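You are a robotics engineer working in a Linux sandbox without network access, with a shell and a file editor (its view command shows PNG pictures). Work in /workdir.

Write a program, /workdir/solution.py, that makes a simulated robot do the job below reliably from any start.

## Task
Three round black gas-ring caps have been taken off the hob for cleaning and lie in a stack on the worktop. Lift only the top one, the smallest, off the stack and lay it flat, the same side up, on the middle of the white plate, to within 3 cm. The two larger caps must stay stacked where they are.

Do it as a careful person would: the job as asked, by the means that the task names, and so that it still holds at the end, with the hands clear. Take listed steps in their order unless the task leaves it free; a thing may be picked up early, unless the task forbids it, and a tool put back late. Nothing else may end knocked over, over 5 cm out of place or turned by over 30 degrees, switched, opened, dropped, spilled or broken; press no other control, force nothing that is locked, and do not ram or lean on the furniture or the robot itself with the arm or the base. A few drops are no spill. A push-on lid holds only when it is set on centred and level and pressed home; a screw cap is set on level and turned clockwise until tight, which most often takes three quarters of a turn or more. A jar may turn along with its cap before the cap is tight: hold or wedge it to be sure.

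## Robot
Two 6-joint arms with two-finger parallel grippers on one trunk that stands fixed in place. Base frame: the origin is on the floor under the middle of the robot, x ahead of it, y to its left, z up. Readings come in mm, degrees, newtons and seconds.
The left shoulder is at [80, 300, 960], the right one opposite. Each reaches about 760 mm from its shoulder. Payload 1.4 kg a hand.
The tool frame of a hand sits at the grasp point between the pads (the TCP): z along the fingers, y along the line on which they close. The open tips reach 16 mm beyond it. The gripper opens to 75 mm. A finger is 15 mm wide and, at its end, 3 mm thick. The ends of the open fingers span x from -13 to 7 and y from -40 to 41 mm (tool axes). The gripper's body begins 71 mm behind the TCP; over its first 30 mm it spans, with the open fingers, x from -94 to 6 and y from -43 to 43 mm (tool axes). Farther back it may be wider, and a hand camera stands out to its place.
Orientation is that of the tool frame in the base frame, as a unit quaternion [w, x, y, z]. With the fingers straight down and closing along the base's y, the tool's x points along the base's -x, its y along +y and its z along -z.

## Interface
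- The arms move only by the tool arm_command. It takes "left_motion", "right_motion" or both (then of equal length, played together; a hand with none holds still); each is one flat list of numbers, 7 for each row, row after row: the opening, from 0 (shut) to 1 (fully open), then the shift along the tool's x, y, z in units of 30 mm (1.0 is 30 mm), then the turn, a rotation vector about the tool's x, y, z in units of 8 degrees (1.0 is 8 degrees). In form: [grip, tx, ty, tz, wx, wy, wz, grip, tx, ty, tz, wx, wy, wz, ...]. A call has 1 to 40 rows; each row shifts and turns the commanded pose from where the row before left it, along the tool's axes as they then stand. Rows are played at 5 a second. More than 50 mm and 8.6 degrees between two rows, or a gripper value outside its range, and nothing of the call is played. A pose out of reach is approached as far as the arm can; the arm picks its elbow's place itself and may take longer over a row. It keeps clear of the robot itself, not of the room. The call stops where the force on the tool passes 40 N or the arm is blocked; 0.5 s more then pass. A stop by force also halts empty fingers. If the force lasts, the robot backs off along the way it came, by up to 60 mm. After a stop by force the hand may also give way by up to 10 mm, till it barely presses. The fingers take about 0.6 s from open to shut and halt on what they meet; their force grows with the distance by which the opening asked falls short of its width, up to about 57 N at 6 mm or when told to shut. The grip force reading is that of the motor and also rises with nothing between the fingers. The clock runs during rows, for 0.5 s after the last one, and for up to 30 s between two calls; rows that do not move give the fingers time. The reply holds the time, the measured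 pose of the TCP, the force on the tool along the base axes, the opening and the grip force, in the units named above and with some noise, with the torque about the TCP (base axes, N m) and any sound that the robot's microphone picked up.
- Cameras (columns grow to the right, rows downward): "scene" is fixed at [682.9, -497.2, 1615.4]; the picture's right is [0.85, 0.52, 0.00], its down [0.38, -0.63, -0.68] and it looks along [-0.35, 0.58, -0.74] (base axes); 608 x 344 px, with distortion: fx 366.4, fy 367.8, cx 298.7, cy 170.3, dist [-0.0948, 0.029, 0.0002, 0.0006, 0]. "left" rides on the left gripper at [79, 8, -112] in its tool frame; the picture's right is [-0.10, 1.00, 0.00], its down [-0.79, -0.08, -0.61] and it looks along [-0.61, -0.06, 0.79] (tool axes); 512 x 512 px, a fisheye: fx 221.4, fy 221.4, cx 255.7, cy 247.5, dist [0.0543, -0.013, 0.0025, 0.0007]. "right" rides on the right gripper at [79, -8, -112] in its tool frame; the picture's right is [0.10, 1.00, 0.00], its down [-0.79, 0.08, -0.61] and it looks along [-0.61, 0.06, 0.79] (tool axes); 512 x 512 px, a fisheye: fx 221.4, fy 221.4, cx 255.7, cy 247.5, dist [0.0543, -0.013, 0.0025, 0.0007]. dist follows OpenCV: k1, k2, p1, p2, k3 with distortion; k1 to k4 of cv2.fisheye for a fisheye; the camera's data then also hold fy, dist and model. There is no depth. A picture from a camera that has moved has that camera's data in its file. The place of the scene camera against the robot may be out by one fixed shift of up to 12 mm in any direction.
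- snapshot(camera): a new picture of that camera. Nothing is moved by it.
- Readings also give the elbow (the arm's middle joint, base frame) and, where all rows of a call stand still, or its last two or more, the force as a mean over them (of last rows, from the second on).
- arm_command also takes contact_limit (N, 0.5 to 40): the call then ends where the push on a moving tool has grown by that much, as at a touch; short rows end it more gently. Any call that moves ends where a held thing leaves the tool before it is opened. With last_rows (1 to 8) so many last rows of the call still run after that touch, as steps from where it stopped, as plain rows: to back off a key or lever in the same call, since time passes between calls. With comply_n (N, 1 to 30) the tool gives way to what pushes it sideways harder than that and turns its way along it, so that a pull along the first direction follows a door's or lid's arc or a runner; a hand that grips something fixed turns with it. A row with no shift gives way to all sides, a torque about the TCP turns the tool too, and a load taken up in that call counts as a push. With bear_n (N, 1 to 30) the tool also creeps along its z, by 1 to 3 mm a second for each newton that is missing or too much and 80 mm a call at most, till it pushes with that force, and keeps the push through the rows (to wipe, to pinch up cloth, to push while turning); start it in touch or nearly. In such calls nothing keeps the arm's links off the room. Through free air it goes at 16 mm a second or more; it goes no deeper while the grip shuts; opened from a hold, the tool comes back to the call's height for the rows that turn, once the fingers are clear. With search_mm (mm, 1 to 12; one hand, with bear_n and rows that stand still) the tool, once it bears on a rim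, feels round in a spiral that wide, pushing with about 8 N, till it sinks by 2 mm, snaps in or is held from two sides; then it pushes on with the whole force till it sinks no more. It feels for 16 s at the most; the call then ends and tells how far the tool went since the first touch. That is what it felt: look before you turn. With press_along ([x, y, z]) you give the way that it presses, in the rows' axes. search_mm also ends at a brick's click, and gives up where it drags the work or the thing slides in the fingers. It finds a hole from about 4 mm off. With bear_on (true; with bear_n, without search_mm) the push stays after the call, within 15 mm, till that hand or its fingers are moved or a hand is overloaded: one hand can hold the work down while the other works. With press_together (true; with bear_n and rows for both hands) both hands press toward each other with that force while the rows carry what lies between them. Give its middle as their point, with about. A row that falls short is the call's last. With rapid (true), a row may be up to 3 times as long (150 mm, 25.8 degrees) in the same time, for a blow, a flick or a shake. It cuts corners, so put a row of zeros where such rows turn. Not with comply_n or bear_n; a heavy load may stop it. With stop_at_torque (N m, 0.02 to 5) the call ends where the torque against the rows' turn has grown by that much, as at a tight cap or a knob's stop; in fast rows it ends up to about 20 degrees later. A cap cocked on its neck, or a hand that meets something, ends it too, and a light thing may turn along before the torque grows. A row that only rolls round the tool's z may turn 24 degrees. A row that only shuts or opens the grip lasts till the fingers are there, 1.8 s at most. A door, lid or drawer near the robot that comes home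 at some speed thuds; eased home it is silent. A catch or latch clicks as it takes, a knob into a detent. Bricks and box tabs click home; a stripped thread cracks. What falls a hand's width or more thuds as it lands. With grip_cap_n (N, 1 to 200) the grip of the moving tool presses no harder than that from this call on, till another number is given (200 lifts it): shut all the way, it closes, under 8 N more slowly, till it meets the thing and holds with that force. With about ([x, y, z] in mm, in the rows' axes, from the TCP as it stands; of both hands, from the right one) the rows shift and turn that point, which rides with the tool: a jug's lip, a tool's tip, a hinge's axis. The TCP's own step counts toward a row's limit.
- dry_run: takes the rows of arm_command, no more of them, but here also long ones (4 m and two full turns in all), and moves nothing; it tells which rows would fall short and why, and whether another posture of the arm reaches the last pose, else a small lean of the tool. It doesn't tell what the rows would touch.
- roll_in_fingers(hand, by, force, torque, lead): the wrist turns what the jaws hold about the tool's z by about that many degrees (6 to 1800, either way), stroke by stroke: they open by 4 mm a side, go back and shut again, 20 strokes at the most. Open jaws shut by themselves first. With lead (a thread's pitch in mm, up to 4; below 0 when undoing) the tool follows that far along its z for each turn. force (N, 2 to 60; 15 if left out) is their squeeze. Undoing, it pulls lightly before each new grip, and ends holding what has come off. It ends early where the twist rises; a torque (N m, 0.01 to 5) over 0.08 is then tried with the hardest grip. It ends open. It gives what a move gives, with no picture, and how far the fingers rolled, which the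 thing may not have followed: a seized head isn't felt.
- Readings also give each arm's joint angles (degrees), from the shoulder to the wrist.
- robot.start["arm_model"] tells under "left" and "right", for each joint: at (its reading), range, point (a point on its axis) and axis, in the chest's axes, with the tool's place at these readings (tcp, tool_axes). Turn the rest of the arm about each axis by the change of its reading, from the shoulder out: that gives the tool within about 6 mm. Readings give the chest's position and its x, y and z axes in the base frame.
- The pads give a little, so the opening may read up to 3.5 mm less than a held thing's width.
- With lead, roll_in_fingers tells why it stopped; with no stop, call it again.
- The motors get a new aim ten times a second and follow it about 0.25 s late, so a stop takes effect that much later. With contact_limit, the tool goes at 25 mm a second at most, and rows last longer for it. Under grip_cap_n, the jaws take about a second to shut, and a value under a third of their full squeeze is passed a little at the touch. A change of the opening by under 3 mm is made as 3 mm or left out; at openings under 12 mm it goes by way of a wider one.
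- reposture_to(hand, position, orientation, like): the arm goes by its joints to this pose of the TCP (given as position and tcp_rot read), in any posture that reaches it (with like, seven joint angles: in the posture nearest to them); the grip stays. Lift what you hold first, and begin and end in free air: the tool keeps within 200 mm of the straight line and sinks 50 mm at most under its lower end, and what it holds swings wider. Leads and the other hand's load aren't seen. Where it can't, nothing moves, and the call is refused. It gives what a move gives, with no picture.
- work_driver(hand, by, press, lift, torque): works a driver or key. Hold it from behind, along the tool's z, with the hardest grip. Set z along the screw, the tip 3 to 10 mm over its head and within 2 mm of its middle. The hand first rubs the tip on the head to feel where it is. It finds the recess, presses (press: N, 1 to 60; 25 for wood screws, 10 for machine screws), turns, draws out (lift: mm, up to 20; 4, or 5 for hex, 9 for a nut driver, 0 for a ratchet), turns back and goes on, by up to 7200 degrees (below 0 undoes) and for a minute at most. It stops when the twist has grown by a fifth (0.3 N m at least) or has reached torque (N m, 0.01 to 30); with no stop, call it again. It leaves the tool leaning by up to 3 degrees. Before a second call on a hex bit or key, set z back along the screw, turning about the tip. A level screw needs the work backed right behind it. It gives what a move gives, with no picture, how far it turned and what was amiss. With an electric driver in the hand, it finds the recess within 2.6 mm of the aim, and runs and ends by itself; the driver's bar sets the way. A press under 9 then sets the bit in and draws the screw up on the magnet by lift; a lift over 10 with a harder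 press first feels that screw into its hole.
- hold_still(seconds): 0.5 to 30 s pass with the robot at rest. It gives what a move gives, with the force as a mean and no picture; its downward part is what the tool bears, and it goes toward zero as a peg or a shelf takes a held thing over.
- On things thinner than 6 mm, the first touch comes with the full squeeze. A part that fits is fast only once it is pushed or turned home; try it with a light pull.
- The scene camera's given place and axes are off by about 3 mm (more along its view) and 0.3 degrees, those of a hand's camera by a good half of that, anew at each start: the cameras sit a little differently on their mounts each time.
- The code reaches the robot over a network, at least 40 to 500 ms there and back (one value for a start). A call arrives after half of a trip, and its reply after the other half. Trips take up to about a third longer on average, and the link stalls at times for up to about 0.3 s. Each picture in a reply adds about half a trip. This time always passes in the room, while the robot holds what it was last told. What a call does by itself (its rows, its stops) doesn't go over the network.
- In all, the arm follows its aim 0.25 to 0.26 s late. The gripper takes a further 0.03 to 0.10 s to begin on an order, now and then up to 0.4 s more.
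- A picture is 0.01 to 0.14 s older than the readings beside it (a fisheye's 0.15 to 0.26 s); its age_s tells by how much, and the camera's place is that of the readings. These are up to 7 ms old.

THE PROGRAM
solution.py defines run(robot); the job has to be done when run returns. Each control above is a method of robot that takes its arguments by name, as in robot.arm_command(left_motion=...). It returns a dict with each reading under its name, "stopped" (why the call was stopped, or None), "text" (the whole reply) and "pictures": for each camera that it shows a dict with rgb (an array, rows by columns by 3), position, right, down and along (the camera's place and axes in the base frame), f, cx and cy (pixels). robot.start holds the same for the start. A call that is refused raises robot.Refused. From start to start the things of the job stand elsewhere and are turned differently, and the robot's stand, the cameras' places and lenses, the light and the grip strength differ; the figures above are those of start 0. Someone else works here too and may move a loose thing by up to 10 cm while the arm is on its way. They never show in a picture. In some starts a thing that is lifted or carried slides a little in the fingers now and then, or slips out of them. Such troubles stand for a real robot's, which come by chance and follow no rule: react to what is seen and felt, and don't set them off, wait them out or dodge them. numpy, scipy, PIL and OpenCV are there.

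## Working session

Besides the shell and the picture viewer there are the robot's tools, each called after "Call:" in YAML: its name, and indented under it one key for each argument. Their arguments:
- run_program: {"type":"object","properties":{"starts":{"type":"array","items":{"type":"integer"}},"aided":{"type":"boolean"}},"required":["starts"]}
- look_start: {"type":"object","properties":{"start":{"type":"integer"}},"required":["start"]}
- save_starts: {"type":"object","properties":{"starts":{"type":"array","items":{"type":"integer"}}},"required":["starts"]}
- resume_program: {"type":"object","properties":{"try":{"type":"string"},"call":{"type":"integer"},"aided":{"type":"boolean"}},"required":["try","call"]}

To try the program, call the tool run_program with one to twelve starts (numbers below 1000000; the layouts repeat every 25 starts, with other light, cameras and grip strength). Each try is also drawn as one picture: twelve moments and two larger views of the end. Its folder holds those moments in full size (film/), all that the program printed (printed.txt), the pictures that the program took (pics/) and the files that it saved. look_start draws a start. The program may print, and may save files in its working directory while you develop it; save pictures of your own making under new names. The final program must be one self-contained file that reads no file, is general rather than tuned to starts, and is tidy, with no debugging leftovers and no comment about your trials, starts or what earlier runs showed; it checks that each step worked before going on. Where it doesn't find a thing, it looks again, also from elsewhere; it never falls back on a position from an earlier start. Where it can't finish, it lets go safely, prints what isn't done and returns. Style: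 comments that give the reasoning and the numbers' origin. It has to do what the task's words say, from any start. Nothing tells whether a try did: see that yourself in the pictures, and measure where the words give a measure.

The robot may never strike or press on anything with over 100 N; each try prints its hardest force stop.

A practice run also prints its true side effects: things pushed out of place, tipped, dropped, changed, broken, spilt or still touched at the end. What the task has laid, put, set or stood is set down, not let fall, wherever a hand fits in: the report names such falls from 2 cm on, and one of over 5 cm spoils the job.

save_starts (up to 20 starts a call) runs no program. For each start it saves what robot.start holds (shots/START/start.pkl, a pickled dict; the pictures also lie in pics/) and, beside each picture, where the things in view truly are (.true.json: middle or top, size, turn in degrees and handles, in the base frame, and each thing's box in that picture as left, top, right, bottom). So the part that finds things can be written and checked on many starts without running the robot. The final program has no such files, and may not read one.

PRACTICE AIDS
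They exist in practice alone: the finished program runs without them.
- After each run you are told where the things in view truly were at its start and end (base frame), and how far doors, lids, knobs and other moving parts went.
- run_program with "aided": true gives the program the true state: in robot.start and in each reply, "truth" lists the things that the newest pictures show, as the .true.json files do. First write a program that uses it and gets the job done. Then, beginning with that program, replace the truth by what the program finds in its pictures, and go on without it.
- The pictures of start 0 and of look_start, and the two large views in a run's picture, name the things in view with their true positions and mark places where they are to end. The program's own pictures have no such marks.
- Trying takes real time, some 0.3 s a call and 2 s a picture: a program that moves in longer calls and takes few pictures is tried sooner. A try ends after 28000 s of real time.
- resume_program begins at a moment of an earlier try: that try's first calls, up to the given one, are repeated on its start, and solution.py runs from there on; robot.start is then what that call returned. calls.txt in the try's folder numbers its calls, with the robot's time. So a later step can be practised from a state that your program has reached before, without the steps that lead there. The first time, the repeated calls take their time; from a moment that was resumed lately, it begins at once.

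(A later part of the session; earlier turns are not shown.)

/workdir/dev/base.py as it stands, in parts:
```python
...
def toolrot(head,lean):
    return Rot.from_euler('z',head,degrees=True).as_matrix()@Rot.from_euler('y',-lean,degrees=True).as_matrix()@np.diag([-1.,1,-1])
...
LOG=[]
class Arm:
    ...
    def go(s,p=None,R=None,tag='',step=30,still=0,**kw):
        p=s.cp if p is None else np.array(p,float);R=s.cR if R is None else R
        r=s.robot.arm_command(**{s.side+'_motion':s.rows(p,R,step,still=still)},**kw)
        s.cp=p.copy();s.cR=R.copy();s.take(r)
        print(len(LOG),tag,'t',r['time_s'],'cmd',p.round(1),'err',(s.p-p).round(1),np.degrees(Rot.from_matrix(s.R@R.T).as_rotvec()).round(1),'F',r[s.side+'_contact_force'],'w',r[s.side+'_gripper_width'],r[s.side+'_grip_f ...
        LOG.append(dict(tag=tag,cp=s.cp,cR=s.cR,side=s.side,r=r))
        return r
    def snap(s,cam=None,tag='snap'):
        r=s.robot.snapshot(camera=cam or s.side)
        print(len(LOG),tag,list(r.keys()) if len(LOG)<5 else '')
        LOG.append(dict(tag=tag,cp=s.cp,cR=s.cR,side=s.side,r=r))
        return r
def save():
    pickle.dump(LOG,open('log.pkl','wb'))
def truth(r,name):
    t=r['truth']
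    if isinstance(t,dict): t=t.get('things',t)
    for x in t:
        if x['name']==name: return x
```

View /workdir/dev/v.png

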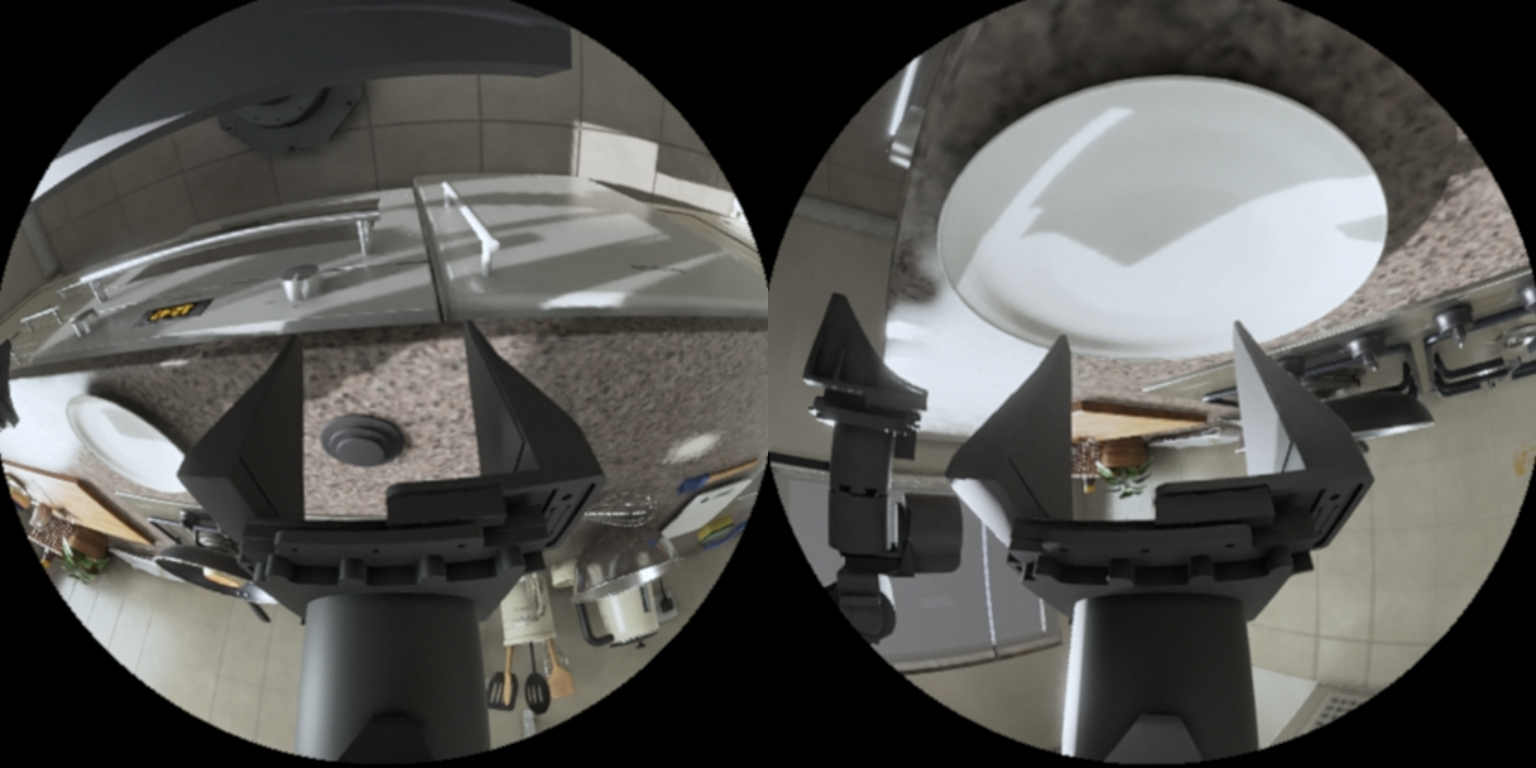

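```bash
cd /workdir; cat dev/base.py > solution.py; cat >> solution.py <<'E'
def run(robot):
    try: main(robot)
    finally: save()
def main(robot):
    st=robot.start
    LOG.append(dict(tag='start',r=st))
    c=np.array(truth(st,'small burner cap')['centre']); pl=np.array(truth(st,'side plate')['centre'])
    SH={'left':np.array([60,300.]),'right':np.array([60,-300.])}
    need={s:max(np.linalg.norm(c[:2]-SH[s]),np.linalg.norm(pl[:2]-SH[s])) for s in SH}
    side=min(need,key=need.get); sh=SH[side]
    lean=float(np.clip(np.interp(need[side],[515,560,610,655],[22,32,42,50]),25,48))
    print(side,need,lean)
    a=Arm(robot,side)
    a.go(a.cp+[-10,0,110],tag='up')
    head=np.degrees(np.arctan2(c[1]-sh[1],c[0]-sh[0])); u=np.array([np.cos(np.radians(head)),np.sin(np.radians(head)),0])
    a.go(np.array([c[0],c[1],1020])-50*u,toolrot(head,lean),tag='high',still=2); r=a.snap()
    t=truth(r,'small burner cap')
    if t: c=np.array(t['centre'])
    a.go(np.array([c[0],c[1],980])-15*u,tag='mid',still=2,step=8); a.snap()
    a.go([c[0],c[1],958],tag='low',still=2,step=4); a.snap()
    for g in (0.3,55/75):
        a.grip=g; a.go(tag='grip',still=3); a.snap()
    a.go([c[0],c[1],948],tag='lower',still=2,step=2); a.snap()
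    a.go([c[0],c[1],975],tag='up',still=2,step=4); a.snap()
    head=np.degrees(np.arctan2(pl[1]-sh[1],pl[0]-sh[0]));u=np.array([np.cos(np.radians(head)),np.sin(np.radians(head)),0])
    a.go(np.array([pl[0],pl[1],975])-80*u,toolrot(head,lean-12),tag='plate',still=2,step=15); a.snap()
    for g in (1,0.3,0.0):
        a.grip=g; a.go(tag='grip',still=3); a.snap()
    a.snap('scene')
E
```

```text
(no output)
```

Call:
run_program:
  starts: [0,3,4,5,8,19]
  aided: true

```text
start 0: the program ran to its end; ended at 29 s after 24 calls; force stops 0; side effects: none; picture: runs/004_start0/film.png
truly, at the start (base frame, mm): small burner cap middle [470.0, 254.0, 914.0], turned -90.0 degrees; side plate middle [472.0, -56.0, 910.0], turned -32.0 degrees; oven mode dial middle [337.0, 205.0, 806.0], turned to 0.0 degrees (shut 0.0, open 270.0); large burner cap middle [470.0, 254.0, 903.0], turned -90.0 degrees; medium burner cap middle [470.0, 254.0, 908.0], turned -90.0 degrees; oven temperature dial middle [337.0, -135.0, 806.0], turned to 0.0 degrees (shut 0.0, open 260.0); top kitchen unit drawer middle [597.0, -542.0, 778.0], slid to 0.0 (shut 0.0, open 475.0); front left knob middle [677.0, 155.0, 916.0], turned to 0.0 degrees (shut 0.0, open 160.0); whisk middle [645.0, 540.0, 927.0], turned 86.0 degrees; front right knob middle [677.0, -85.0, 916.0], turned to 0.0 degrees (shut 0.0, open 160.0); back left knob middle [677.0, 75.0, 916.0], turned to 0.0 degrees (shut 0.0, open 160.0)
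truly, at the end (base frame, mm): small burner cap middle [470.0, 254.0, 914.0], turned -90.0 degrees; side plate middle [472.0, -56.0, 910.0], turned -32.0 degrees; oven temperature dial middle [337.0, -135.0, 806.0], turned to 0.0 degrees (shut 0.0, open 260.0); back right knob middle [677.0, -5.0, 916.0], turned to 0.0 degrees (shut 0.0, open 160.0); medium burner cap middle [470.0, 254.0, 908.0], turned -90.0 degrees; large burner cap middle [470.0, 254.0, 903.0], turned -90.0 degrees; oven mode dial middle [337.0, 205.0, 806.0], turned to 0.0 degrees (shut 0.0, open 270.0); front right knob middle [677.0, -85.0, 916.0], turned to 0.0 degrees (shut 0.0, open 160.0); back left knob middle [677.0, 75.0, 916.0], turned to 0.0 degrees (shut 0.0, open 160.0); front left knob middle [677.0, 155.0, 916.0], turned to 0.0 degrees (shut 0.0, open 160.0); top kitchen unit drawer middle [597.0, -542.0, 778.0], slid to 0.0 (shut 0.0, open 475.0); golden pancake middle [849.0, -91.0, 960.0]
truly, parts that move: oven mode dial turns from 0 (shut) to 270 (open) degrees: 0 at the start, 0 to 0 on the way, 0 at the end; oven temperature dial turns from 0 (shut) to 260 (open) degrees: 0 at the start, 0 to 0 on the way, 0 at the end; top kitchen unit drawer slides from 0 (shut) to 475 (open) mm: 0 at the start, 0 to 0 on the way, 0 at the end; front left knob turns from 0 (shut) to 160 (open) degrees: 0 at the start, 0 to 0 on the way, 0 at the end; front right knob turns from 0 (shut) to 160 (open) degrees: 0 at the start, 0 to 0 on the way, 0 at the end; back left knob turns from 0 (shut) to 160 (open) degrees: 0 at the start, 0 to 0 on the way, 0 at the end; back right knob turns from 0 (shut) to 160 (open) degrees: 0 at the start, 0 to 0 on the way, 0 at the end
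left {'left': np.float64(544.4997704315402), 'right': np.float64(689.2140451267661)} 28.555504540342277
1 up t 1.5 cmd [292.9 299.2 999.1] err [-0.9  0.4 -3.4] [-0.1  0.7  0.1] F [-3.5, -0.8, -3.8] w 75.0 0.0 None []
2 high t 3.5 cmd [ 420.3  259.6 1020. ] err [-2.3 -0.1  0.4] [-0.3  0.3  0.2] F [-2.1, 0.3, -0.9] w 75.0 0.0 None []
3 snap ['stopped', 'text', 'taken', 'truth', 'pictures']
4 mid t 6.1 cmd [455.1 255.7 980. ] err [-0.5 -0.4  5.3] [-0.3 -0.5  0.2] F [-1.1, -0.5, 1.1] w 75.0 0.1 None []
5 snap 
6 low t 8.7 cmd [470. 254. 958.] err [ 0.1 -0.5  5.1] [-0.3 -0.3  0.2] F [-1.2, -0.4, 1.2] w 75.0 0.0 None []
7 snap 
8 grip t 10.9 cmd [470. 254. 958.] err [ 0.9 -0.4  4.6] [-0.3 -0.4  0.2] F [-1.2, 0.0, 0.3] w 22.5 0.1 None []
9 snap 
10 grip t 12.7 cmd [470. 254. 958.] err [ 1.1 -0.4  4.1] [-0.2 -0.5  0.2] F [0.7, -1.1, 0.2] w 55.4 0.1 None []
11 snap 
12 lower t 14.9 cmd [470. 254. 948.] err [ 0.5 -0.1  5.9] [-0.2 -0.4  0.2] F [0.4, -0.2, 1.3] w 55.4 0.0 None []
13 snap 
14 up t 17.5 cmd [470. 254. 975.] err [-0.8 -0.2 -3. ] [-0.2  0.3  0.2] F [-3.1, 0.8, -1.5] w 55.4 0.0 None []
15 snap 
16 plate t 22.3 cmd [411.5  -3.7 975. ] err [0.3 1.5 3.4] [-0.1 -0.4  0.5] F [-5.2, 4.5, -2.3] w 55.4 0.0 None []
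17 snap 
18 grip t 24.1 cmd [411.5  -3.7 975. ] err [0.5 1.2 3.3] [-0.3 -0.3  0.4] F [-4.8, 4.3, -1.9] w 75.0 0.0 None []
19 snap 
20 grip t 26.4 cmd [411.5  -3.7 975. ] err [0.7 0.4 3. ] [-0.1 -0.3  0.1] F [-2.0, 3.6, -0.9] w 23.0 0.2 None []
21 snap 
22 grip t 28.1 cmd [411.5  -3.7 975. ] err [0.6 0.4 3. ] [-0.  -0.4  0.1] F [-2.1, 2.2, -0.2] w 0.0 44.1 None []
23 snap 
24 snap

start 3: the program ran to its end; ended at 32 s after 24 calls; force stops 0; side effects: none; picture: runs/004_start3/film.png
truly, at the start (base frame, mm): small burner cap middle [520.0, 248.0, 914.0], turned -90.0 degrees; side plate middle [589.0, -83.0, 910.0], turned 2.0 degrees; oven mode dial middle [387.0, 255.0, 806.0], turned to 0.0 degrees (shut 0.0, open 270.0); large burner cap middle [520.0, 248.0, 903.0], turned -90.0 degrees; medium burner cap middle [520.0, 248.0, 908.0], turned -90.0 degrees; oven temperature dial middle [387.0, -85.0, 806.0], turned to 0.0 degrees (shut 0.0, open 260.0); top kitchen unit drawer middle [647.0, -492.0, 778.0], slid to 0.0 (shut 0.0, open 475.0); front left knob middle [727.0, 205.0, 916.0], turned to 0.0 degrees (shut 0.0, open 160.0); oven door middle [416.0, 85.0, 520.0], turned to -0.0 degrees (shut 0.0, open 88.0)
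truly, at the end (base frame, mm): small burner cap middle [520.0, 248.0, 914.0], turned -90.0 degrees; side plate middle [589.0, -83.0, 910.0], turned 2.0 degrees; front right knob middle [727.0, -35.0, 916.0], turned to 0.0 degrees (shut 0.0, open 160.0); back right knob middle [727.0, 45.0, 916.0], turned to 0.0 degrees (shut 0.0, open 160.0); oven temperature dial middle [387.0, -85.0, 806.0], turned to 0.0 degrees (shut 0.0, open 260.0); back left knob middle [727.0, 125.0, 916.0], turned to 0.0 degrees (shut 0.0, open 160.0); medium burner cap middle [520.0, 248.0, 908.0], turned -90.0 degrees; large burner cap middle [520.0, 248.0, 903.0], turned -90.0 degrees; front left knob middle [727.0, 205.0, 916.0], turned to 0.0 degrees (shut 0.0, open 160.0); oven mode dial middle [387.0, 255.0, 806.0], turned to 0.0 degrees (shut 0.0, open 270.0); golden pancake middle [899.0, -41.0, 960.0]; top kitchen unit drawer middle [647.0, -492.0, 778.0], slid to 0.0 (shut 0.0, open 475.0); frying pan middle [992.0, -57.0, 977.0], turned -4.0 degrees
truly, parts that move: oven mode dial turns from 0 (shut) to 270 (open) degrees: 0 at the start, 0 to 0 on the way, 0 at the end; oven temperature dial turns from 0 (shut) to 260 (open) degrees: 0 at the start, 0 to 0 on the way, 0 at the end; top kitchen unit drawer slides from 0 (shut) to 475 (open) mm: 0 at the start, 0 to 0 on the way, 0 at the end; front left knob turns from 0 (shut) to 160 (open) degrees: 0 at the start, 0 to 0 on the way, 0 at the end; oven door turns from 0 (shut) to 88 (open) degrees: -0 at the start, -0 to -0 on the way, -0 at the end; back left knob turns from 0 (shut) to 160 (open) degrees: 0 at the start, 0 to 0 on the way, 0 at the end; back right knob turns from 0 (shut) to 160 (open) degrees: 0 at the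 start, 0 to 0 on the way, 0 at the end; front right knob turns from 0 (shut) to 160 (open) degrees: 0 at the start, 0 to 0 on the way, 0 at the end
left {'left': np.float64(653.0926427391446), 'right': np.float64(715.4746676158422)} 48.0
1 up t 1.4 cmd [296.7 300.2 995.2] err [-1.2  0.2 -1.7] [-0.1  0.8 -0. ] F [-1.5, 0.7, -2.9] w 75.0 0.0 None []
2 high t 3.9 cmd [ 470.3  253.6 1020. ] err [-2.7  1.  -0.3] [-0.3  0.   0.2] F [3.0, -0.3, 2.5] w 75.0 0.1 None []
3 snap ['stopped', 'text', 'taken', 'truth', 'pictures']
4 mid t 6.7 cmd [505.1 249.7 980. ] err [-4.2  1.3 -0.9] [-0.3  0.4  0. ] F [-3.7, 0.4, -0.7] w 75.0 0.1 None []
5 snap 
6 low t 9.6 cmd [520. 248. 958.] err [-3.6 -0.9 -0.2] [-0.1  0.3 -0. ] F [-3.9, 1.4, -0.3] w 75.0 0.1 None []
7 snap 
8 grip t 11.8 cmd [520. 248. 958.] err [-2.6 -1.3 -0.7] [-0.1  0.2 -0. ] F [-4.4, 1.2, -0.3] w 22.9 0.1 None []
9 snap 
10 grip t 13.8 cmd [520. 248. 958.] err [-1.8 -1.2  0. ] [-0.2  0.1 -0.1] F [-4.8, 0.8, -1.0] w 54.9 0.1 None []
11 snap 
12 lower t 16.2 cmd [520. 248. 948.] err [-0.6 -1.6  5. ] [-0.3 -0.3 -0.1] F [0.2, 0.2, 1.8] w 54.9 0.0 None []
13 snap 
14 up t 19.1 cmd [520. 248. 975.] err [-1.5 -0.7 -8.8] [-0.1  0.9 -0. ] F [0.2, -0.5, -2.7] w 54.9 0.1 None []
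15 snap 
16 plate t 24.3 cmd [524.2 -36.1 975. ] err [ 2.2 -0.4  5.1] [-0.5 -0.8  0.5] F [-4.3, 3.3, -1.3] w 54.9 0.1 None []
17 snap 
18 grip t 27.1 cmd [524.2 -36.1 975. ] err [2.9 0.4 5.2] [-0.4 -0.8  0.6] F [0.2, -0.7, 0.4] w 75.0 0.0 None []
19 snap 
20 grip t 29.4 cmd [524.2 -36.1 975. ] err [2.7 0.1 5.1] [-0.4 -0.8  0.6] F [-1.5, 1.6, -0.5] w 22.3 0.0 None []
21 snap 
22 grip t 31.4 cmd [524.2 -36.1 975. ] err [2.8 0.2 5.2] [-0.4 -0.8  0.6] F [-0.3, 0.5, 0.2] w 0.0 36.9 None []
23 snap 
24 snap

start 4: the program ran to its end; ended at 28 s after 24 calls; force stops 0; side effects: none; picture: runs/004_start4/film.png
truly, at the start (base frame, mm): small burner cap middle [470.0, -57.0, 914.0], turned -90.0 degrees; side plate middle [469.0, -387.0, 910.0], turned -73.0 degrees; oven mode dial middle [337.0, 205.0, 806.0], turned to 0.0 degrees (shut 0.0, open 270.0); oven temperature dial middle [337.0, -135.0, 806.0], turned to 0.0 degrees (shut 0.0, open 260.0); large burner cap middle [470.0, -57.0, 903.0], turned -90.0 degrees; medium burner cap middle [470.0, -57.0, 908.0], turned -90.0 degrees; top kitchen unit drawer middle [597.0, -542.0, 778.0], slid to 0.0 (shut 0.0, open 475.0); front left knob middle [677.0, 155.0, 916.0], turned to 0.0 degrees (shut 0.0, open 160.0); whisk middle [645.0, 540.0, 927.0], turned 86.0 degrees; front right knob middle [677.0, -85.0, 916.0], turned to 0.0 degrees (shut 0.0, open 160.0); back left knob middle [677.0, 75.0, 916.0], turned to 0.0 degrees (shut 0.0, open 160.0)
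truly, at the end (base frame, mm): small burner cap middle [470.0, -57.0, 914.0], turned -90.0 degrees; side plate middle [469.0, -387.0, 910.0], turned -73.0 degrees; oven mode dial middle [337.0, 205.0, 806.0], turned to 0.0 degrees (shut 0.0, open 270.0); oven temperature dial middle [337.0, -135.0, 806.0], turned to 0.0 degrees (shut 0.0, open 260.0); medium burner cap middle [470.0, -57.0, 908.0], turned -90.0 degrees; large burner cap middle [470.0, -57.0, 903.0], turned -90.0 degrees; top kitchen unit drawer middle [597.0, -542.0, 778.0], slid to 0.0 (shut 0.0, open 475.0); front left knob middle [677.0, 155.0, 916.0], turned to 0.0 degrees (shut 0.0, open 160.0); whisk middle [645.0, 540.0, 927.0], turned 86.0 degrees; front right knob middle [677.0, -85.0, 916.0], turned to 0.0 degrees (shut 0.0, open 160.0); back left knob middle [677.0, 75.0, 916.0], turned to 0.0 degrees (shut 0.0, open 160.0); second kitchen unit drawer middle [597.0, -542.0, 635.0], slid to 0.0 (shut 0.0, open 475.0); bamboo board middle [762.0, -610.0, 909.0], turned -90.0 degrees
truly, parts that move: oven mode dial turns from 0 (shut) to 270 (open) degrees: 0 at the start, 0 to 0 on the way, 0 at the end; oven temperature dial turns from 0 (shut) to 260 (open) degrees: 0 at the start, 0 to 0 on the way, 0 at the end; top kitchen unit drawer slides from 0 (shut) to 475 (open) mm: 0 at the start, 0 to 0 on the way, 0 at the end; front left knob turns from 0 (shut) to 160 (open) degrees: 0 at the start, 0 to 0 on the way, 0 at the end; front right knob turns from 0 (shut) to 160 (open) degrees: 0 at the start, 0 to 0 on the way, 0 at the end; back left knob turns from 0 (shut) to 160 (open) degrees: 0 at the start, 0 to 0 on the way, 0 at the end; back right knob turns from 0 (shut) to 160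 (open) degrees: 0 at the start, 0 to 0 on the way, 0 at the end; second kitchen unit drawer slides from 0 (shut) to 475 (open) mm: 0 at the start, 0 to 0 on the way, 0 at the end
right {'left': np.float64(799.5311125903731), 'right': np.float64(476.60151069840305)} 25.0
1 up t 1.4 cmd [ 296.3 -299.7  994.4] err [-2.4 -0.3 -4.5] [-0.   0.7 -0. ] F [2.1, 0.8, -0.3] w 75.0 0.0 None []
2 high t 4.2 cmd [ 427.   -82.5 1020. ] err [-3.8 -2.7  2. ] [ 0.1  0.3 -0.5] F [-3.6, -2.5, -2.4] w 75.0 0.0 None []
3 snap ['stopped', 'text', 'taken', 'truth', 'pictures']
4 mid t 6.6 cmd [457.1 -64.6 980. ] err [-3.3 -2.3  2.4] [ 0.2  0.4 -0.2] F [-3.7, -3.4, -1.0] w 75.0 0.0 None []
5 snap 
6 low t 9.1 cmd [470. -57. 958.] err [-2.7 -1.9  2.3] [ 0.2  0.2 -0.2] F [-3.6, -1.6, -1.6] w 75.0 0.1 None []
7 snap 
8 grip t 10.9 cmd [470. -57. 958.] err [-1.7 -1.5  1.6] [0.2 0.1 0. ] F [-5.6, -3.2, -2.8] w 22.8 0.0 None []
9 snap 
10 grip t 12.5 cmd [470. -57. 958.] err [-1.7 -1.4  1.6] [0.2 0.1 0. ] F [-3.6, -3.1, -1.1] w 54.7 0.1 None []
11 snap 
12 lower t 14.6 cmd [470. -57. 948.] err [ 0.7 -0.1  6.1] [ 0.4 -0.3 -0.1] F [0.1, 0.7, 1.2] w 54.7 0.0 None []
13 snap 
14 up t 17.0 cmd [470. -57. 975.] err [-0.2 -0.9  1.6] [ 0.4 -0.3 -0.1] F [-3.7, -2.8, -2.5] w 54.7 0.1 None []
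15 snap 
16 plate t 22.4 cmd [ 390.8 -370.4  975. ] err [ 0.7  1.  -2.2] [-0.1  0.2 -0.3] F [0.4, 0.6, -1.2] w 54.7 0.0 None []
17 snap 
18 grip t 24.1 cmd [ 390.8 -370.4  975. ] err [ 0.3  1.  -1.3] [-0.1  0.3 -0.3] F [-1.5, 1.1, -1.7] w 74.8 0.0 None []
19 snap 
20 grip t 25.9 cmd [ 390.8 -370.4  975. ] err [ 1.2  0.9 -1.2] [-0.1  0.1 -0.3] F [0.7, 0.1, 0.1] w 22.8 0.0 None []
21 snap 
22 grip t 27.5 cmd [ 390.8 -370.4  975. ] err [ 0.9  0.9 -1.2] [-0.1  0.1 -0.3] F [-2.1, 0.2, -0.6] w 0.0 43.8 None []
23 snap 
24 snap

start 5: the program ran to its end; ended at 32 s after 24 calls; force stops 0; side effects: none; picture: runs/004_start5/film.png
truly, at the start (base frame, mm): small burner cap middle [520.0, 158.0, 914.0], turned -90.0 degrees; side plate middle [574.0, -203.0, 910.0], turned 134.0 degrees; oven temperature dial middle [387.0, -235.0, 806.0], turned to 0.0 degrees (shut 0.0, open 260.0); oven mode dial middle [387.0, 105.0, 806.0], turned to 0.0 degrees (shut 0.0, open 270.0); large burner cap middle [520.0, 158.0, 903.0], turned -90.0 degrees; medium burner cap middle [520.0, 158.0, 908.0], turned -90.0 degrees; whisk middle [695.0, 440.0, 927.0], turned 86.0 degrees; front right knob middle [727.0, -185.0, 916.0], turned to 0.0 degrees (shut 0.0, open 160.0); oven door middle [416.0, -65.0, 520.0], turned to -0.0 degrees (shut 0.0, open 88.0)
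truly, at the end (base frame, mm): small burner cap middle [522.0, 163.0, 914.0], turned -92.0 degrees; side plate middle [574.0, -203.0, 910.0], turned 134.0 degrees; oven temperature dial middle [387.0, -235.0, 806.0], turned to 0.0 degrees (shut 0.0, open 260.0); oven mode dial middle [387.0, 105.0, 806.0], turned to 0.0 degrees (shut 0.0, open 270.0); front right knob middle [727.0, -185.0, 916.0], turned to 0.0 degrees (shut 0.0, open 160.0); large burner cap middle [520.0, 158.0, 903.0], turned -90.0 degrees; medium burner cap middle [520.0, 158.0, 908.0], turned -90.0 degrees; back right knob middle [727.0, -105.0, 916.0], turned to 0.0 degrees (shut 0.0, open 160.0); back left knob middle [727.0, -25.0, 916.0], turned to 0.0 degrees (shut 0.0, open 160.0); front left knob middle [727.0, 55.0, 916.0], turned to 0.0 degrees (shut 0.0, open 160.0); whisk middle [695.0, 440.0, 927.0], turned 86.0 degrees; golden pancake middle [899.0, -191.0, 960.0]
truly, parts that move: oven temperature dial turns from 0 (shut) to 260 (open) degrees: 0 at the start, 0 to 0 on the way, 0 at the end; oven mode dial turns from 0 (shut) to 270 (open) degrees: 0 at the start, 0 to 0 on the way, 0 at the end; front right knob turns from 0 (shut) to 160 (open) degrees: 0 at the start, 0 to 0 on the way, 0 at the end; oven door turns from 0 (shut) to 88 (open) degrees: -0 at the start, -0 to -0 on the way, -0 at the end; front left knob turns from 0 (shut) to 160 (open) degrees: 0 at the start, 0 to 0 on the way, 0 at the end; back left knob turns from 0 (shut) to 160 (open) degrees: 0 at the start, 0 to 0 on the way, 0 at the end; back right knob turns from 0 (shut) to 160 (open) degrees: 0 at the start, 0 to 0 on the way, 0 at the end
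right {'left': np.float64(719.169660094195), 'right': np.float64(649.1255656650723)} 48.0
1 up t 1.4 cmd [ 297.9 -300.1  994.4] err [ 0.9  1.1 -4.2] [-0.   0.7 -0. ] F [-1.3, -1.0, -2.5] w 75.1 0.0 None []
2 high t 5.7 cmd [ 484.6  122.7 1020. ] err [1.9 1.1 5.2] [ 0.6 -0.5 -0.6] F [-4.7, -5.5, -3.3] w 75.1 0.1 None []
3 snap ['stopped', 'text', 'taken', 'truth', 'pictures']
4 mid t 8.5 cmd [509.4 147.4 980. ] err [ 0.  -0.8  7.7] [ 0.8 -0.7 -0.6] F [-4.8, -6.6, -3.6] w 75.1 0.0 None []
5 snap 
6 low t 11.2 cmd [520. 158. 958.] err [ 0.2 -0.8  4.7] [ 0.5 -0.4 -0.6] F [-2.2, -1.4, -1.0] w 75.1 0.1 None []
7 snap 
8 grip t 13.2 cmd [520. 158. 958.] err [ 0.2 -0.5 -5.3] [-0.2  0.4 -0.4] F [0.3, 0.1, -1.4] w 22.2 0.0 None []
9 snap 
10 grip t 15.1 cmd [520. 158. 958.] err [ 0.1 -0.6 -5.2] [-0.2  0.4 -0.4] F [0.6, 1.1, -1.3] w 55.1 0.0 None []
11 snap 
12 lower t 17.5 cmd [520. 158. 948.] err [1.7 1.3 2.3] [ 0.4 -0.2 -0.2] F [5.0, 4.2, 2.0] w 55.1 0.1 None []
13 snap 
14 up t 19.2 cmd [520. 158. 975.] err [ -0.7  -0.9 -10. ] [ 0.6 -0.3 -0.2] F [0.1, 0.4, 0.4] w 55.1 0.0 None []
15 snap 
16 plate t 25.8 cmd [ 495.4 -217.8  975. ] err [  1.8   1.8 -16.8] [ 0.2 -0.5 -0.3] F [5.1, 2.0, 0.9] w 55.1 0.1 None []
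17 snap 
18 grip t 27.8 cmd [ 495.4 -217.8  975. ] err [ -0.5   1.4 -18.1] [-0.   0.2 -0.3] F [2.1, 0.4, -0.4] w 75.1 0.0 None []
19 snap 
20 grip t 29.9 cmd [ 495.4 -217.8  975. ] err [ -0.6   1.6 -18.1] [ 0.1  0.1 -0.2] F [2.9, 1.2, 0.3] w 22.2 0.0 None []
21 snap 
22 grip t 31.9 cmd [ 495.4 -217.8  975. ] err [ -0.6   1.5 -18.2] [ 0.1  0.1 -0.3] F [3.5, 1.2, 0.5] w 0.0 39.8 None []
23 snap 
24 snap

start 8: the program ran to its end; ended at 32 s after 24 calls; force stops 0; side effects: none; picture: runs/004_start8/film.png
truly, at the start (base frame, mm): small burner cap middle [570.0, 177.0, 914.0], turned -90.0 degrees; side plate middle [585.0, -17.0, 910.0], turned 106.0 degrees; oven mode dial middle [437.0, 205.0, 806.0], turned to 0.0 degrees (shut 0.0, open 270.0); oven temperature dial middle [437.0, -135.0, 806.0], turned to 0.0 degrees (shut 0.0, open 260.0); large burner cap middle [570.0, 177.0, 903.0], turned -90.0 degrees; medium burner cap middle [570.0, 177.0, 908.0], turned -90.0 degrees; top kitchen unit drawer middle [697.0, -542.0, 778.0], slid to 0.0 (shut 0.0, open 475.0); whisk middle [745.0, 540.0, 927.0], turned 86.0 degrees; front left knob middle [777.0, 155.0, 916.0], turned to 0.0 degrees (shut 0.0, open 160.0); front right knob middle [777.0, -85.0, 916.0], turned to 0.0 degrees (shut 0.0, open 160.0); back left knob middle [777.0, 75.0, 916.0], turned to 0.0 degrees (shut 0.0, open 160.0)
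truly, at the end (base frame, mm): small burner cap middle [570.0, 177.0, 914.0], turned -90.0 degrees; side plate middle [585.0, -17.0, 910.0], turned 106.0 degrees; medium burner cap middle [570.0, 177.0, 908.0], turned -90.0 degrees; large burner cap middle [570.0, 177.0, 903.0], turned -90.0 degrees; oven temperature dial middle [437.0, -135.0, 806.0], turned to 0.0 degrees (shut 0.0, open 260.0); oven mode dial middle [437.0, 205.0, 806.0], turned to 0.0 degrees (shut 0.0, open 270.0); back right knob middle [777.0, -5.0, 916.0], turned to 0.0 degrees (shut 0.0, open 160.0); back left knob middle [777.0, 75.0, 916.0], turned to 0.0 degrees (shut 0.0, open 160.0); front right knob middle [777.0, -85.0, 916.0], turned to 0.0 degrees (shut 0.0, open 160.0); front left knob middle [777.0, 155.0, 916.0], turned to 0.0 degrees (shut 0.0, open 160.0); top kitchen unit drawer middle [697.0, -542.0, 778.0], slid to 0.0 (shut 0.0, open 475.0); golden pancake middle [949.0, -91.0, 960.0]
truly, parts that move: oven mode dial turns from 0 (shut) to 270 (open) degrees: 0 at the start, 0 to 0 on the way, 0 at the end; oven temperature dial turns from 0 (shut) to 260 (open) degrees: 0 at the start, 0 to 0 on the way, 0 at the end; top kitchen unit drawer slides from 0 (shut) to 475 (open) mm: 0 at the start, 0 to 0 on the way, 0 at the end; front left knob turns from 0 (shut) to 160 (open) degrees: 0 at the start, 0 to 0 on the way, 0 at the end; front right knob turns from 0 (shut) to 160 (open) degrees: 0 at the start, 0 to 0 on the way, 0 at the end; back left knob turns from 0 (shut) to 160 (open) degrees: 0 at the start, 0 to 0 on the way, 0 at the end; back right knob turns from 0 (shut) to 160 (open) degrees: 0 at the start, 0 to 0 on the way, 0 at the end
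left {'left': np.float64(613.2813383757898), 'right': np.float64(698.3043748967924)} 42.58334904458486
1 up t 1.5 cmd [386.8 300.5 996.2] err [-0.7 -0.2 -6.4] [ 0.1  1.  -0.1] F [0.3, 1.0, -3.6] w 75.0 0.1 None []
2 high t 4.0 cmd [ 521.4  188.7 1020. ] err [ 1.1  1.1 -2.7] [-0.2  0.5  0.3] F [2.9, 0.0, 1.4] w 75.0 0.1 None []
3 snap ['stopped', 'text', 'taken', 'truth', 'pictures']
4 mid t 7.0 cmd [555.4 180.5 980. ] err [-4.6  1.2 -0.2] [-0.1  0.5  0.2] F [-4.1, 0.7, -1.6] w 75.0 0.0 None []
5 snap 
6 low t 10.0 cmd [570. 177. 958.] err [-3.8  0.8  0.4] [-0.2  0.3  0.2] F [-5.5, 1.5, -1.9] w 75.0 0.2 None []
7 snap 
8 grip t 12.3 cmd [570. 177. 958.] err [-1.2  1.   1.8] [-0.2  0.1  0.1] F [-4.3, 0.8, -1.2] w 22.6 0.0 None []
9 snap 
10 grip t 14.9 cmd [570. 177. 958.] err [-1.2  1.2  2. ] [-0.2 -0.   0.2] F [-0.1, 0.2, -0.1] w 54.5 0.0 None []
11 snap 
12 lower t 17.5 cmd [570. 177. 948.] err [ 0.7 -0.2  7.4] [-0.3 -0.5  0. ] F [0.6, 0.4, 2.2] w 54.5 0.0 None []
13 snap 
14 up t 20.4 cmd [570. 177. 975.] err [-1.   0.  -4.2] [ 0.   0.3 -0. ] F [-3.0, 0.7, -1.8] w 54.5 0.2 None []
15 snap 
16 plate t 24.2 cmd [516.5  24.4 975. ] err [1.1 2.3 2.4] [ 0.  -0.5  0.1] F [-5.3, 3.4, -2.6] w 54.5 0.0 None []
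17 snap 
18 grip t 26.3 cmd [516.5  24.4 975. ] err [1.8 1.7 3.1] [ 0.  -0.5  0.1] F [-6.1, 4.2, -3.5] w 75.0 0.0 None []
19 snap 
20 grip t 29.1 cmd [516.5  24.4 975. ] err [1.4 1.1 3.4] [ 0.  -0.5  0.1] F [-1.9, 1.3, -0.2] w 22.3 0.0 None []
21 snap 
22 grip t 31.2 cmd [516.5  24.4 975. ] err [1.2 0.9 3.3] [-0.  -0.5 -0. ] F [-1.8, 1.2, -0.3] w 0.0 37.6 None []
23 snap 
24 snap

start 19: the program ran to its end; ended at 30 s after 24 calls; force stops 0; side effects: none; picture: runs/004_start19/film.png
truly, at the start (base frame, mm): small burner cap middle [470.0, -26.0, 914.0], turned -90.0 degrees; side plate middle [523.0, -206.0, 910.0], turned -73.0 degrees; oven mode dial middle [337.0, 205.0, 806.0], turned to 0.0 degrees (shut 0.0, open 270.0); oven temperature dial middle [337.0, -135.0, 806.0], turned to 0.0 degrees (shut 0.0, open 260.0); large burner cap middle [470.0, -26.0, 903.0], turned -90.0 degrees; medium burner cap middle [470.0, -26.0, 908.0], turned -90.0 degrees; top kitchen unit drawer middle [597.0, -542.0, 778.0], slid to 0.0 (shut 0.0, open 475.0); whisk middle [645.0, 540.0, 927.0], turned 86.0 degrees; front left knob middle [677.0, 155.0, 916.0], turned to 0.0 degrees (shut 0.0, open 160.0); front right knob middle [677.0, -85.0, 916.0], turned to 0.0 degrees (shut 0.0, open 160.0); back left knob middle [677.0, 75.0, 916.0], turned to 0.0 degrees (shut 0.0, open 160.0)
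truly, at the end (base frame, mm): small burner cap middle [470.0, -26.0, 914.0], turned -90.0 degrees; side plate middle [523.0, -206.0, 910.0], turned -73.0 degrees; oven mode dial middle [337.0, 205.0, 806.0], turned to 0.0 degrees (shut 0.0, open 270.0); medium burner cap middle [470.0, -26.0, 908.0], turned -90.0 degrees; large burner cap middle [470.0, -26.0, 903.0], turned -90.0 degrees; oven temperature dial middle [337.0, -135.0, 806.0], turned to 0.0 degrees (shut 0.0, open 260.0); front right knob middle [677.0, -85.0, 916.0], turned to 0.0 degrees (shut 0.0, open 160.0); back right knob middle [677.0, -5.0, 916.0], turned to 0.0 degrees (shut 0.0, open 160.0); back left knob middle [677.0, 75.0, 916.0], turned to 0.0 degrees (shut 0.0, open 160.0); whisk middle [645.0, 540.0, 927.0], turned 86.0 degrees; front left knob middle [677.0, 155.0, 916.0], turned to 0.0 degrees (shut 0.0, open 160.0); top kitchen unit drawer middle [597.0, -542.0, 778.0], slid to 0.0 (shut 0.0, open 475.0); golden pancake middle [849.0, -91.0, 960.0]
truly, parts that move: oven mode dial turns from 0 (shut) to 270 (open) degrees: 0 at the start, 0 to 0 on the way, 0 at the end; oven temperature dial turns from 0 (shut) to 260 (open) degrees: 0 at the start, 0 to 0 on the way, 0 at the end; top kitchen unit drawer slides from 0 (shut) to 475 (open) mm: 0 at the start, 0 to 0 on the way, 0 at the end; front left knob turns from 0 (shut) to 160 (open) degrees: 0 at the start, 0 to 0 on the way, 0 at the end; front right knob turns from 0 (shut) to 160 (open) degrees: 0 at the start, 0 to 0 on the way, 0 at the end; back left knob turns from 0 (shut) to 160 (open) degrees: 0 at the start, 0 to 0 on the way, 0 at the end; back right knob turns from 0 (shut) to 160 (open) degrees: 0 at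 the start, 0 to 0 on the way, 0 at the end; oven door turns from 0 (shut) to 88 (open) degrees: -0 at the start, -0 to -0 on the way, -0 at the end
right {'left': np.float64(685.8607730436258), 'right': np.float64(493.1287864239929)} 25.0
1 up t 1.4 cmd [ 296.6 -300.   993.9] err [-0.5  0.4 -4. ] [-0.   0.7 -0. ] F [-1.8, 0.1, -3.2] w 75.0 0.0 None []
2 high t 4.5 cmd [ 428.4  -53.8 1020. ] err [-3.1 -2.1  2. ] [ 0.3  0.3 -0.4] F [-4.8, -3.1, -2.1] w 75.0 0.1 None []
3 snap ['stopped', 'text', 'taken', 'truth', 'pictures']
4 mid t 7.2 cmd [457.5 -34.3 980. ] err [-3.6 -2.2  1.7] [ 0.1  0.4 -0.4] F [-7.5, -4.9, -2.5] w 75.0 0.1 None []
5 snap 
6 low t 10.0 cmd [470. -26. 958.] err [-3.1 -1.7  2.4] [-0.1  0.5 -0.3] F [-4.8, -3.7, -0.7] w 75.0 0.1 None []
7 snap 
8 grip t 12.1 cmd [470. -26. 958.] err [-1.  -1.2  2.8] [ 0.1 -0.1 -0.2] F [-3.6, -3.1, -1.5] w 22.3 0.0 None []
9 snap 
10 grip t 14.0 cmd [470. -26. 958.] err [-0.7 -1.2  2.9] [ 0.2 -0.2 -0.1] F [-1.7, -0.9, -0.1] w 55.2 0.0 None []
11 snap 
12 lower t 16.3 cmd [470. -26. 948.] err [ 0.4 -0.1  4.7] [ 0.3 -0.3 -0.2] F [1.1, -0.8, 1.1] w 55.2 0.0 None []
13 snap 
14 up t 19.0 cmd [470. -26. 975.] err [-0.3 -0.7  2.7] [ 0.4 -0.4 -0.2] F [-5.4, -3.6, -2.2] w 55.2 0.1 None []
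15 snap 
16 plate t 23.1 cmd [ 444.6 -221.9  975. ] err [ 2.9  2.8 -3.5] [-0.1 -0.2 -0.1] F [4.6, 0.3, 1.7] w 55.2 0.0 None []
17 snap 
18 grip t 25.0 cmd [ 444.6 -221.9  975. ] err [ 2.3  2.4 -3.5] [-0.3  0.1 -0.1] F [3.6, 1.2, -0.4] w 75.0 0.0 None []
19 snap 
20 grip t 27.1 cmd [ 444.6 -221.9  975. ] err [ 0.7  2.  -2.9] [-0.3  0.3 -0.1] F [3.5, 1.9, 1.7] w 22.9 0.2 None []
21 snap 
22 grip t 29.0 cmd [ 444.6 -221.9  975. ] err [ 0.7  1.9 -3. ] [-0.3  0.3 -0.1] F [4.6, 1.2, 1.9] w 0.0 45.1 None []
23 snap 
24 snap
```

```bash
cd /workdir; cat > dev/show.py <<'E'
import pickle,cv2,numpy as np,sys
rows=[]
for s in (0,3,4,5,8,19):
    L=pickle.load(open(f'runs/004_start{s}/log.pkl','rb'))
    rows.append(np.hstack([list(L[i]['r']['pictures'].values())[0]['rgb'][40:370,30:480,::-1][::-1,::-1] for i in (3,7,13,19)]))
cv2.imwrite('dev/v.png',np.vstack(rows[:3]));cv2.imwrite('dev/v2.png',np.vstack(rows[3:]))
E
python3 dev/show.py
```

```text
(no output)
```

View /workdir/dev/v.png

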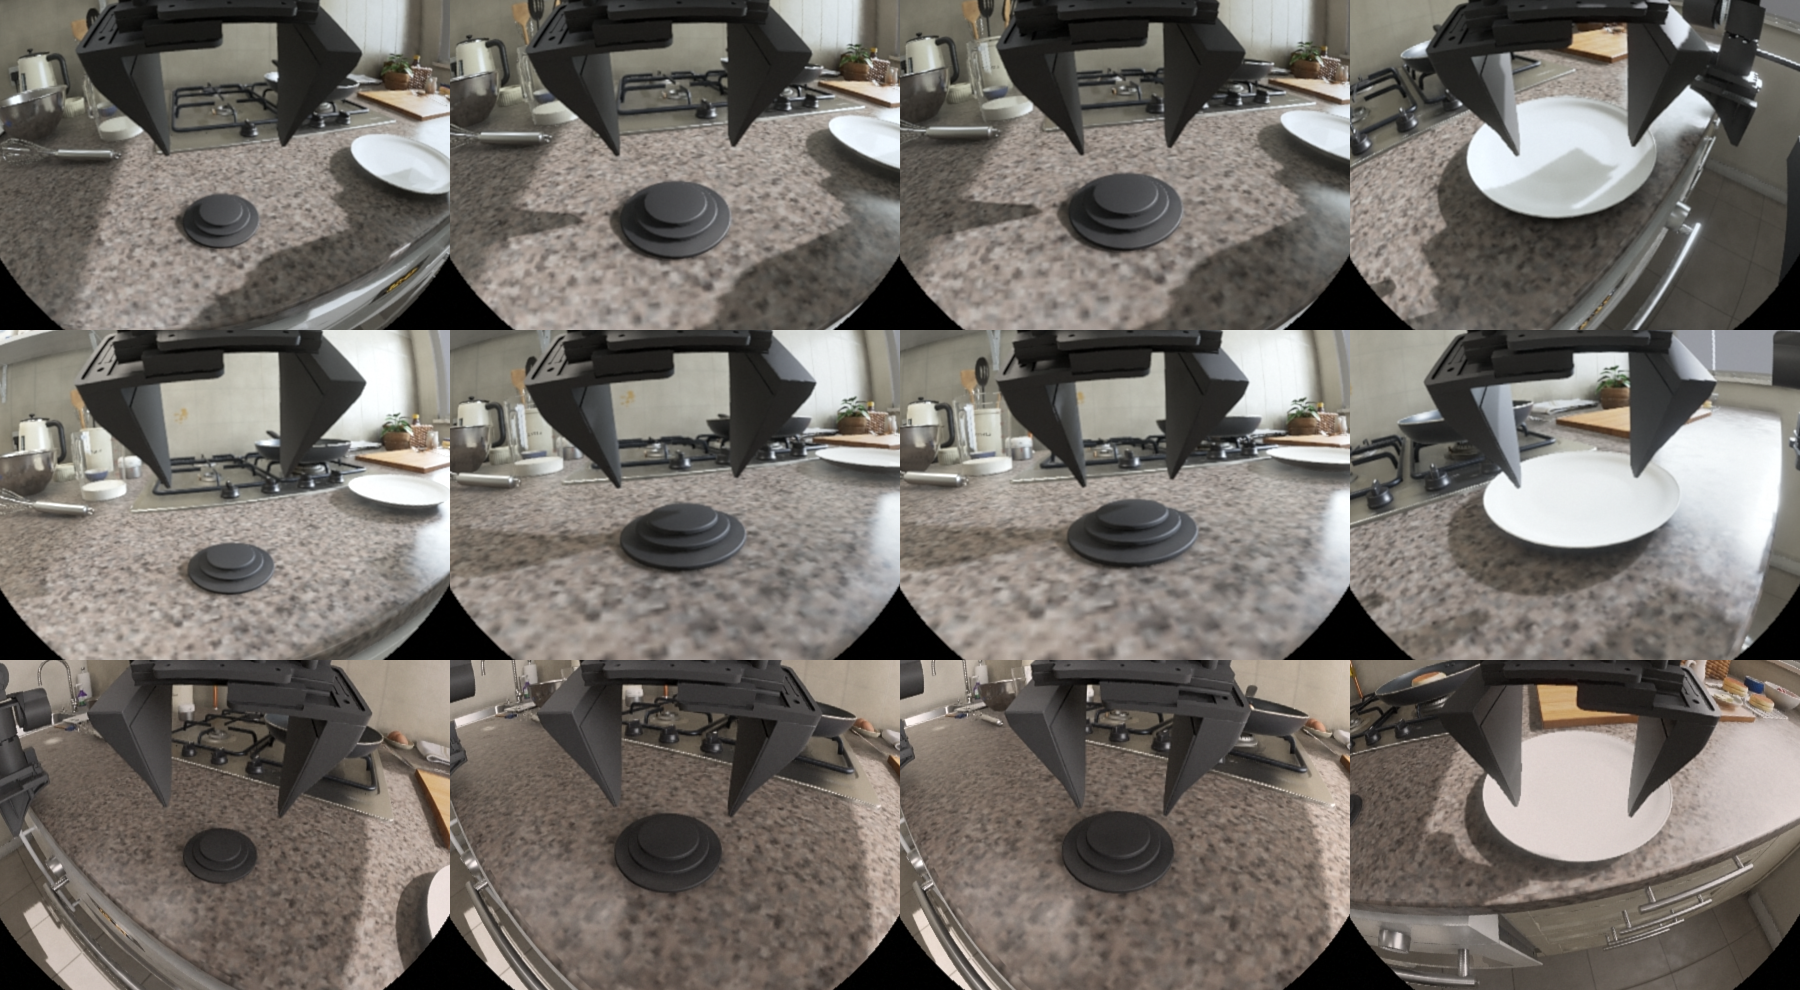

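View /workdir/dev/v2.png

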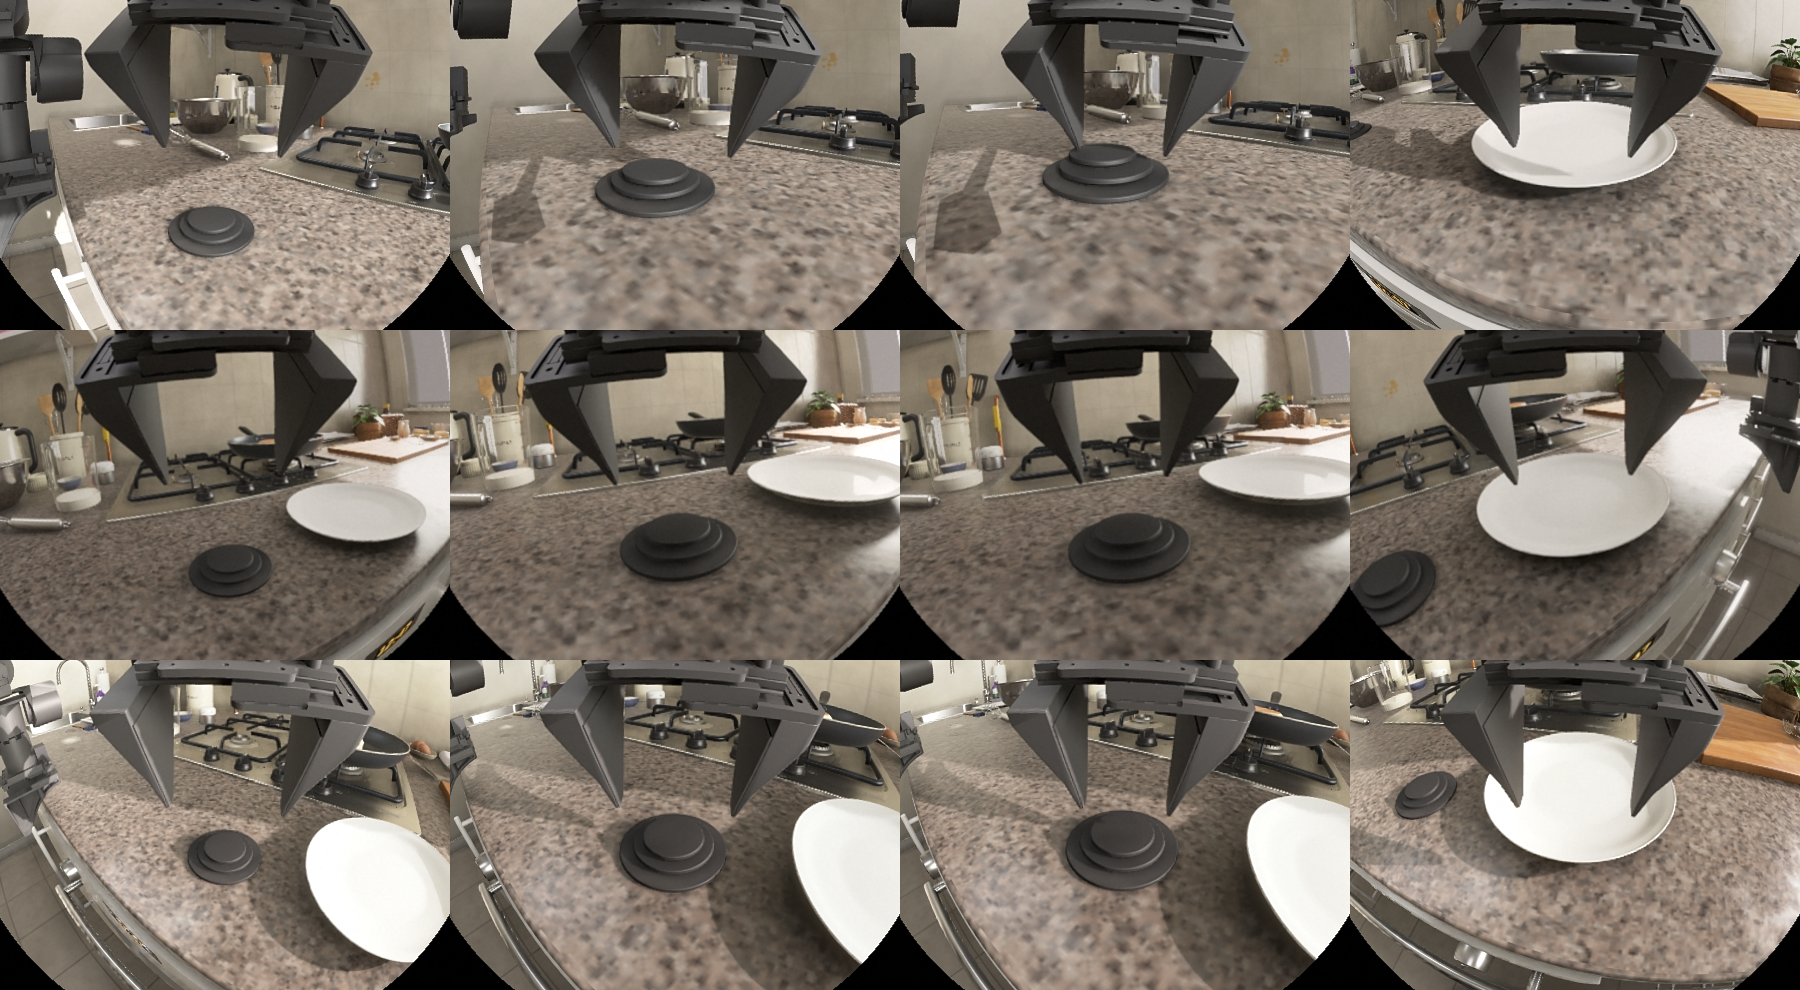

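```bash
cd /workdir; cat > dev/show.py <<'E'
import pickle,cv2,numpy as np,sys
ims=[]
for s,i in ((5,13),(5,7),(3,13),(19,13)):
    L=pickle.load(open(f'runs/004_start{s}/log.pkl','rb'))
    im=list(L[i]['r']['pictures'].values())[0]['rgb'][...,::-1]
    y0={5:145,3:118,19:130}[s]
    im=im[y0:y0+110,175:345][::-1,::-1]
    im=(255*(im/255.)**0.6).astype(np.uint8)
    ims.append(cv2.resize(im,None,fx=5,fy=5,interpolation=cv2.INTER_CUBIC))
cv2.imwrite('dev/v.png',np.vstack([np.hstack(ims[:2]),np.hstack(ims[2:])]))
E
python3 dev/show.py
```

```text
(no output)
```

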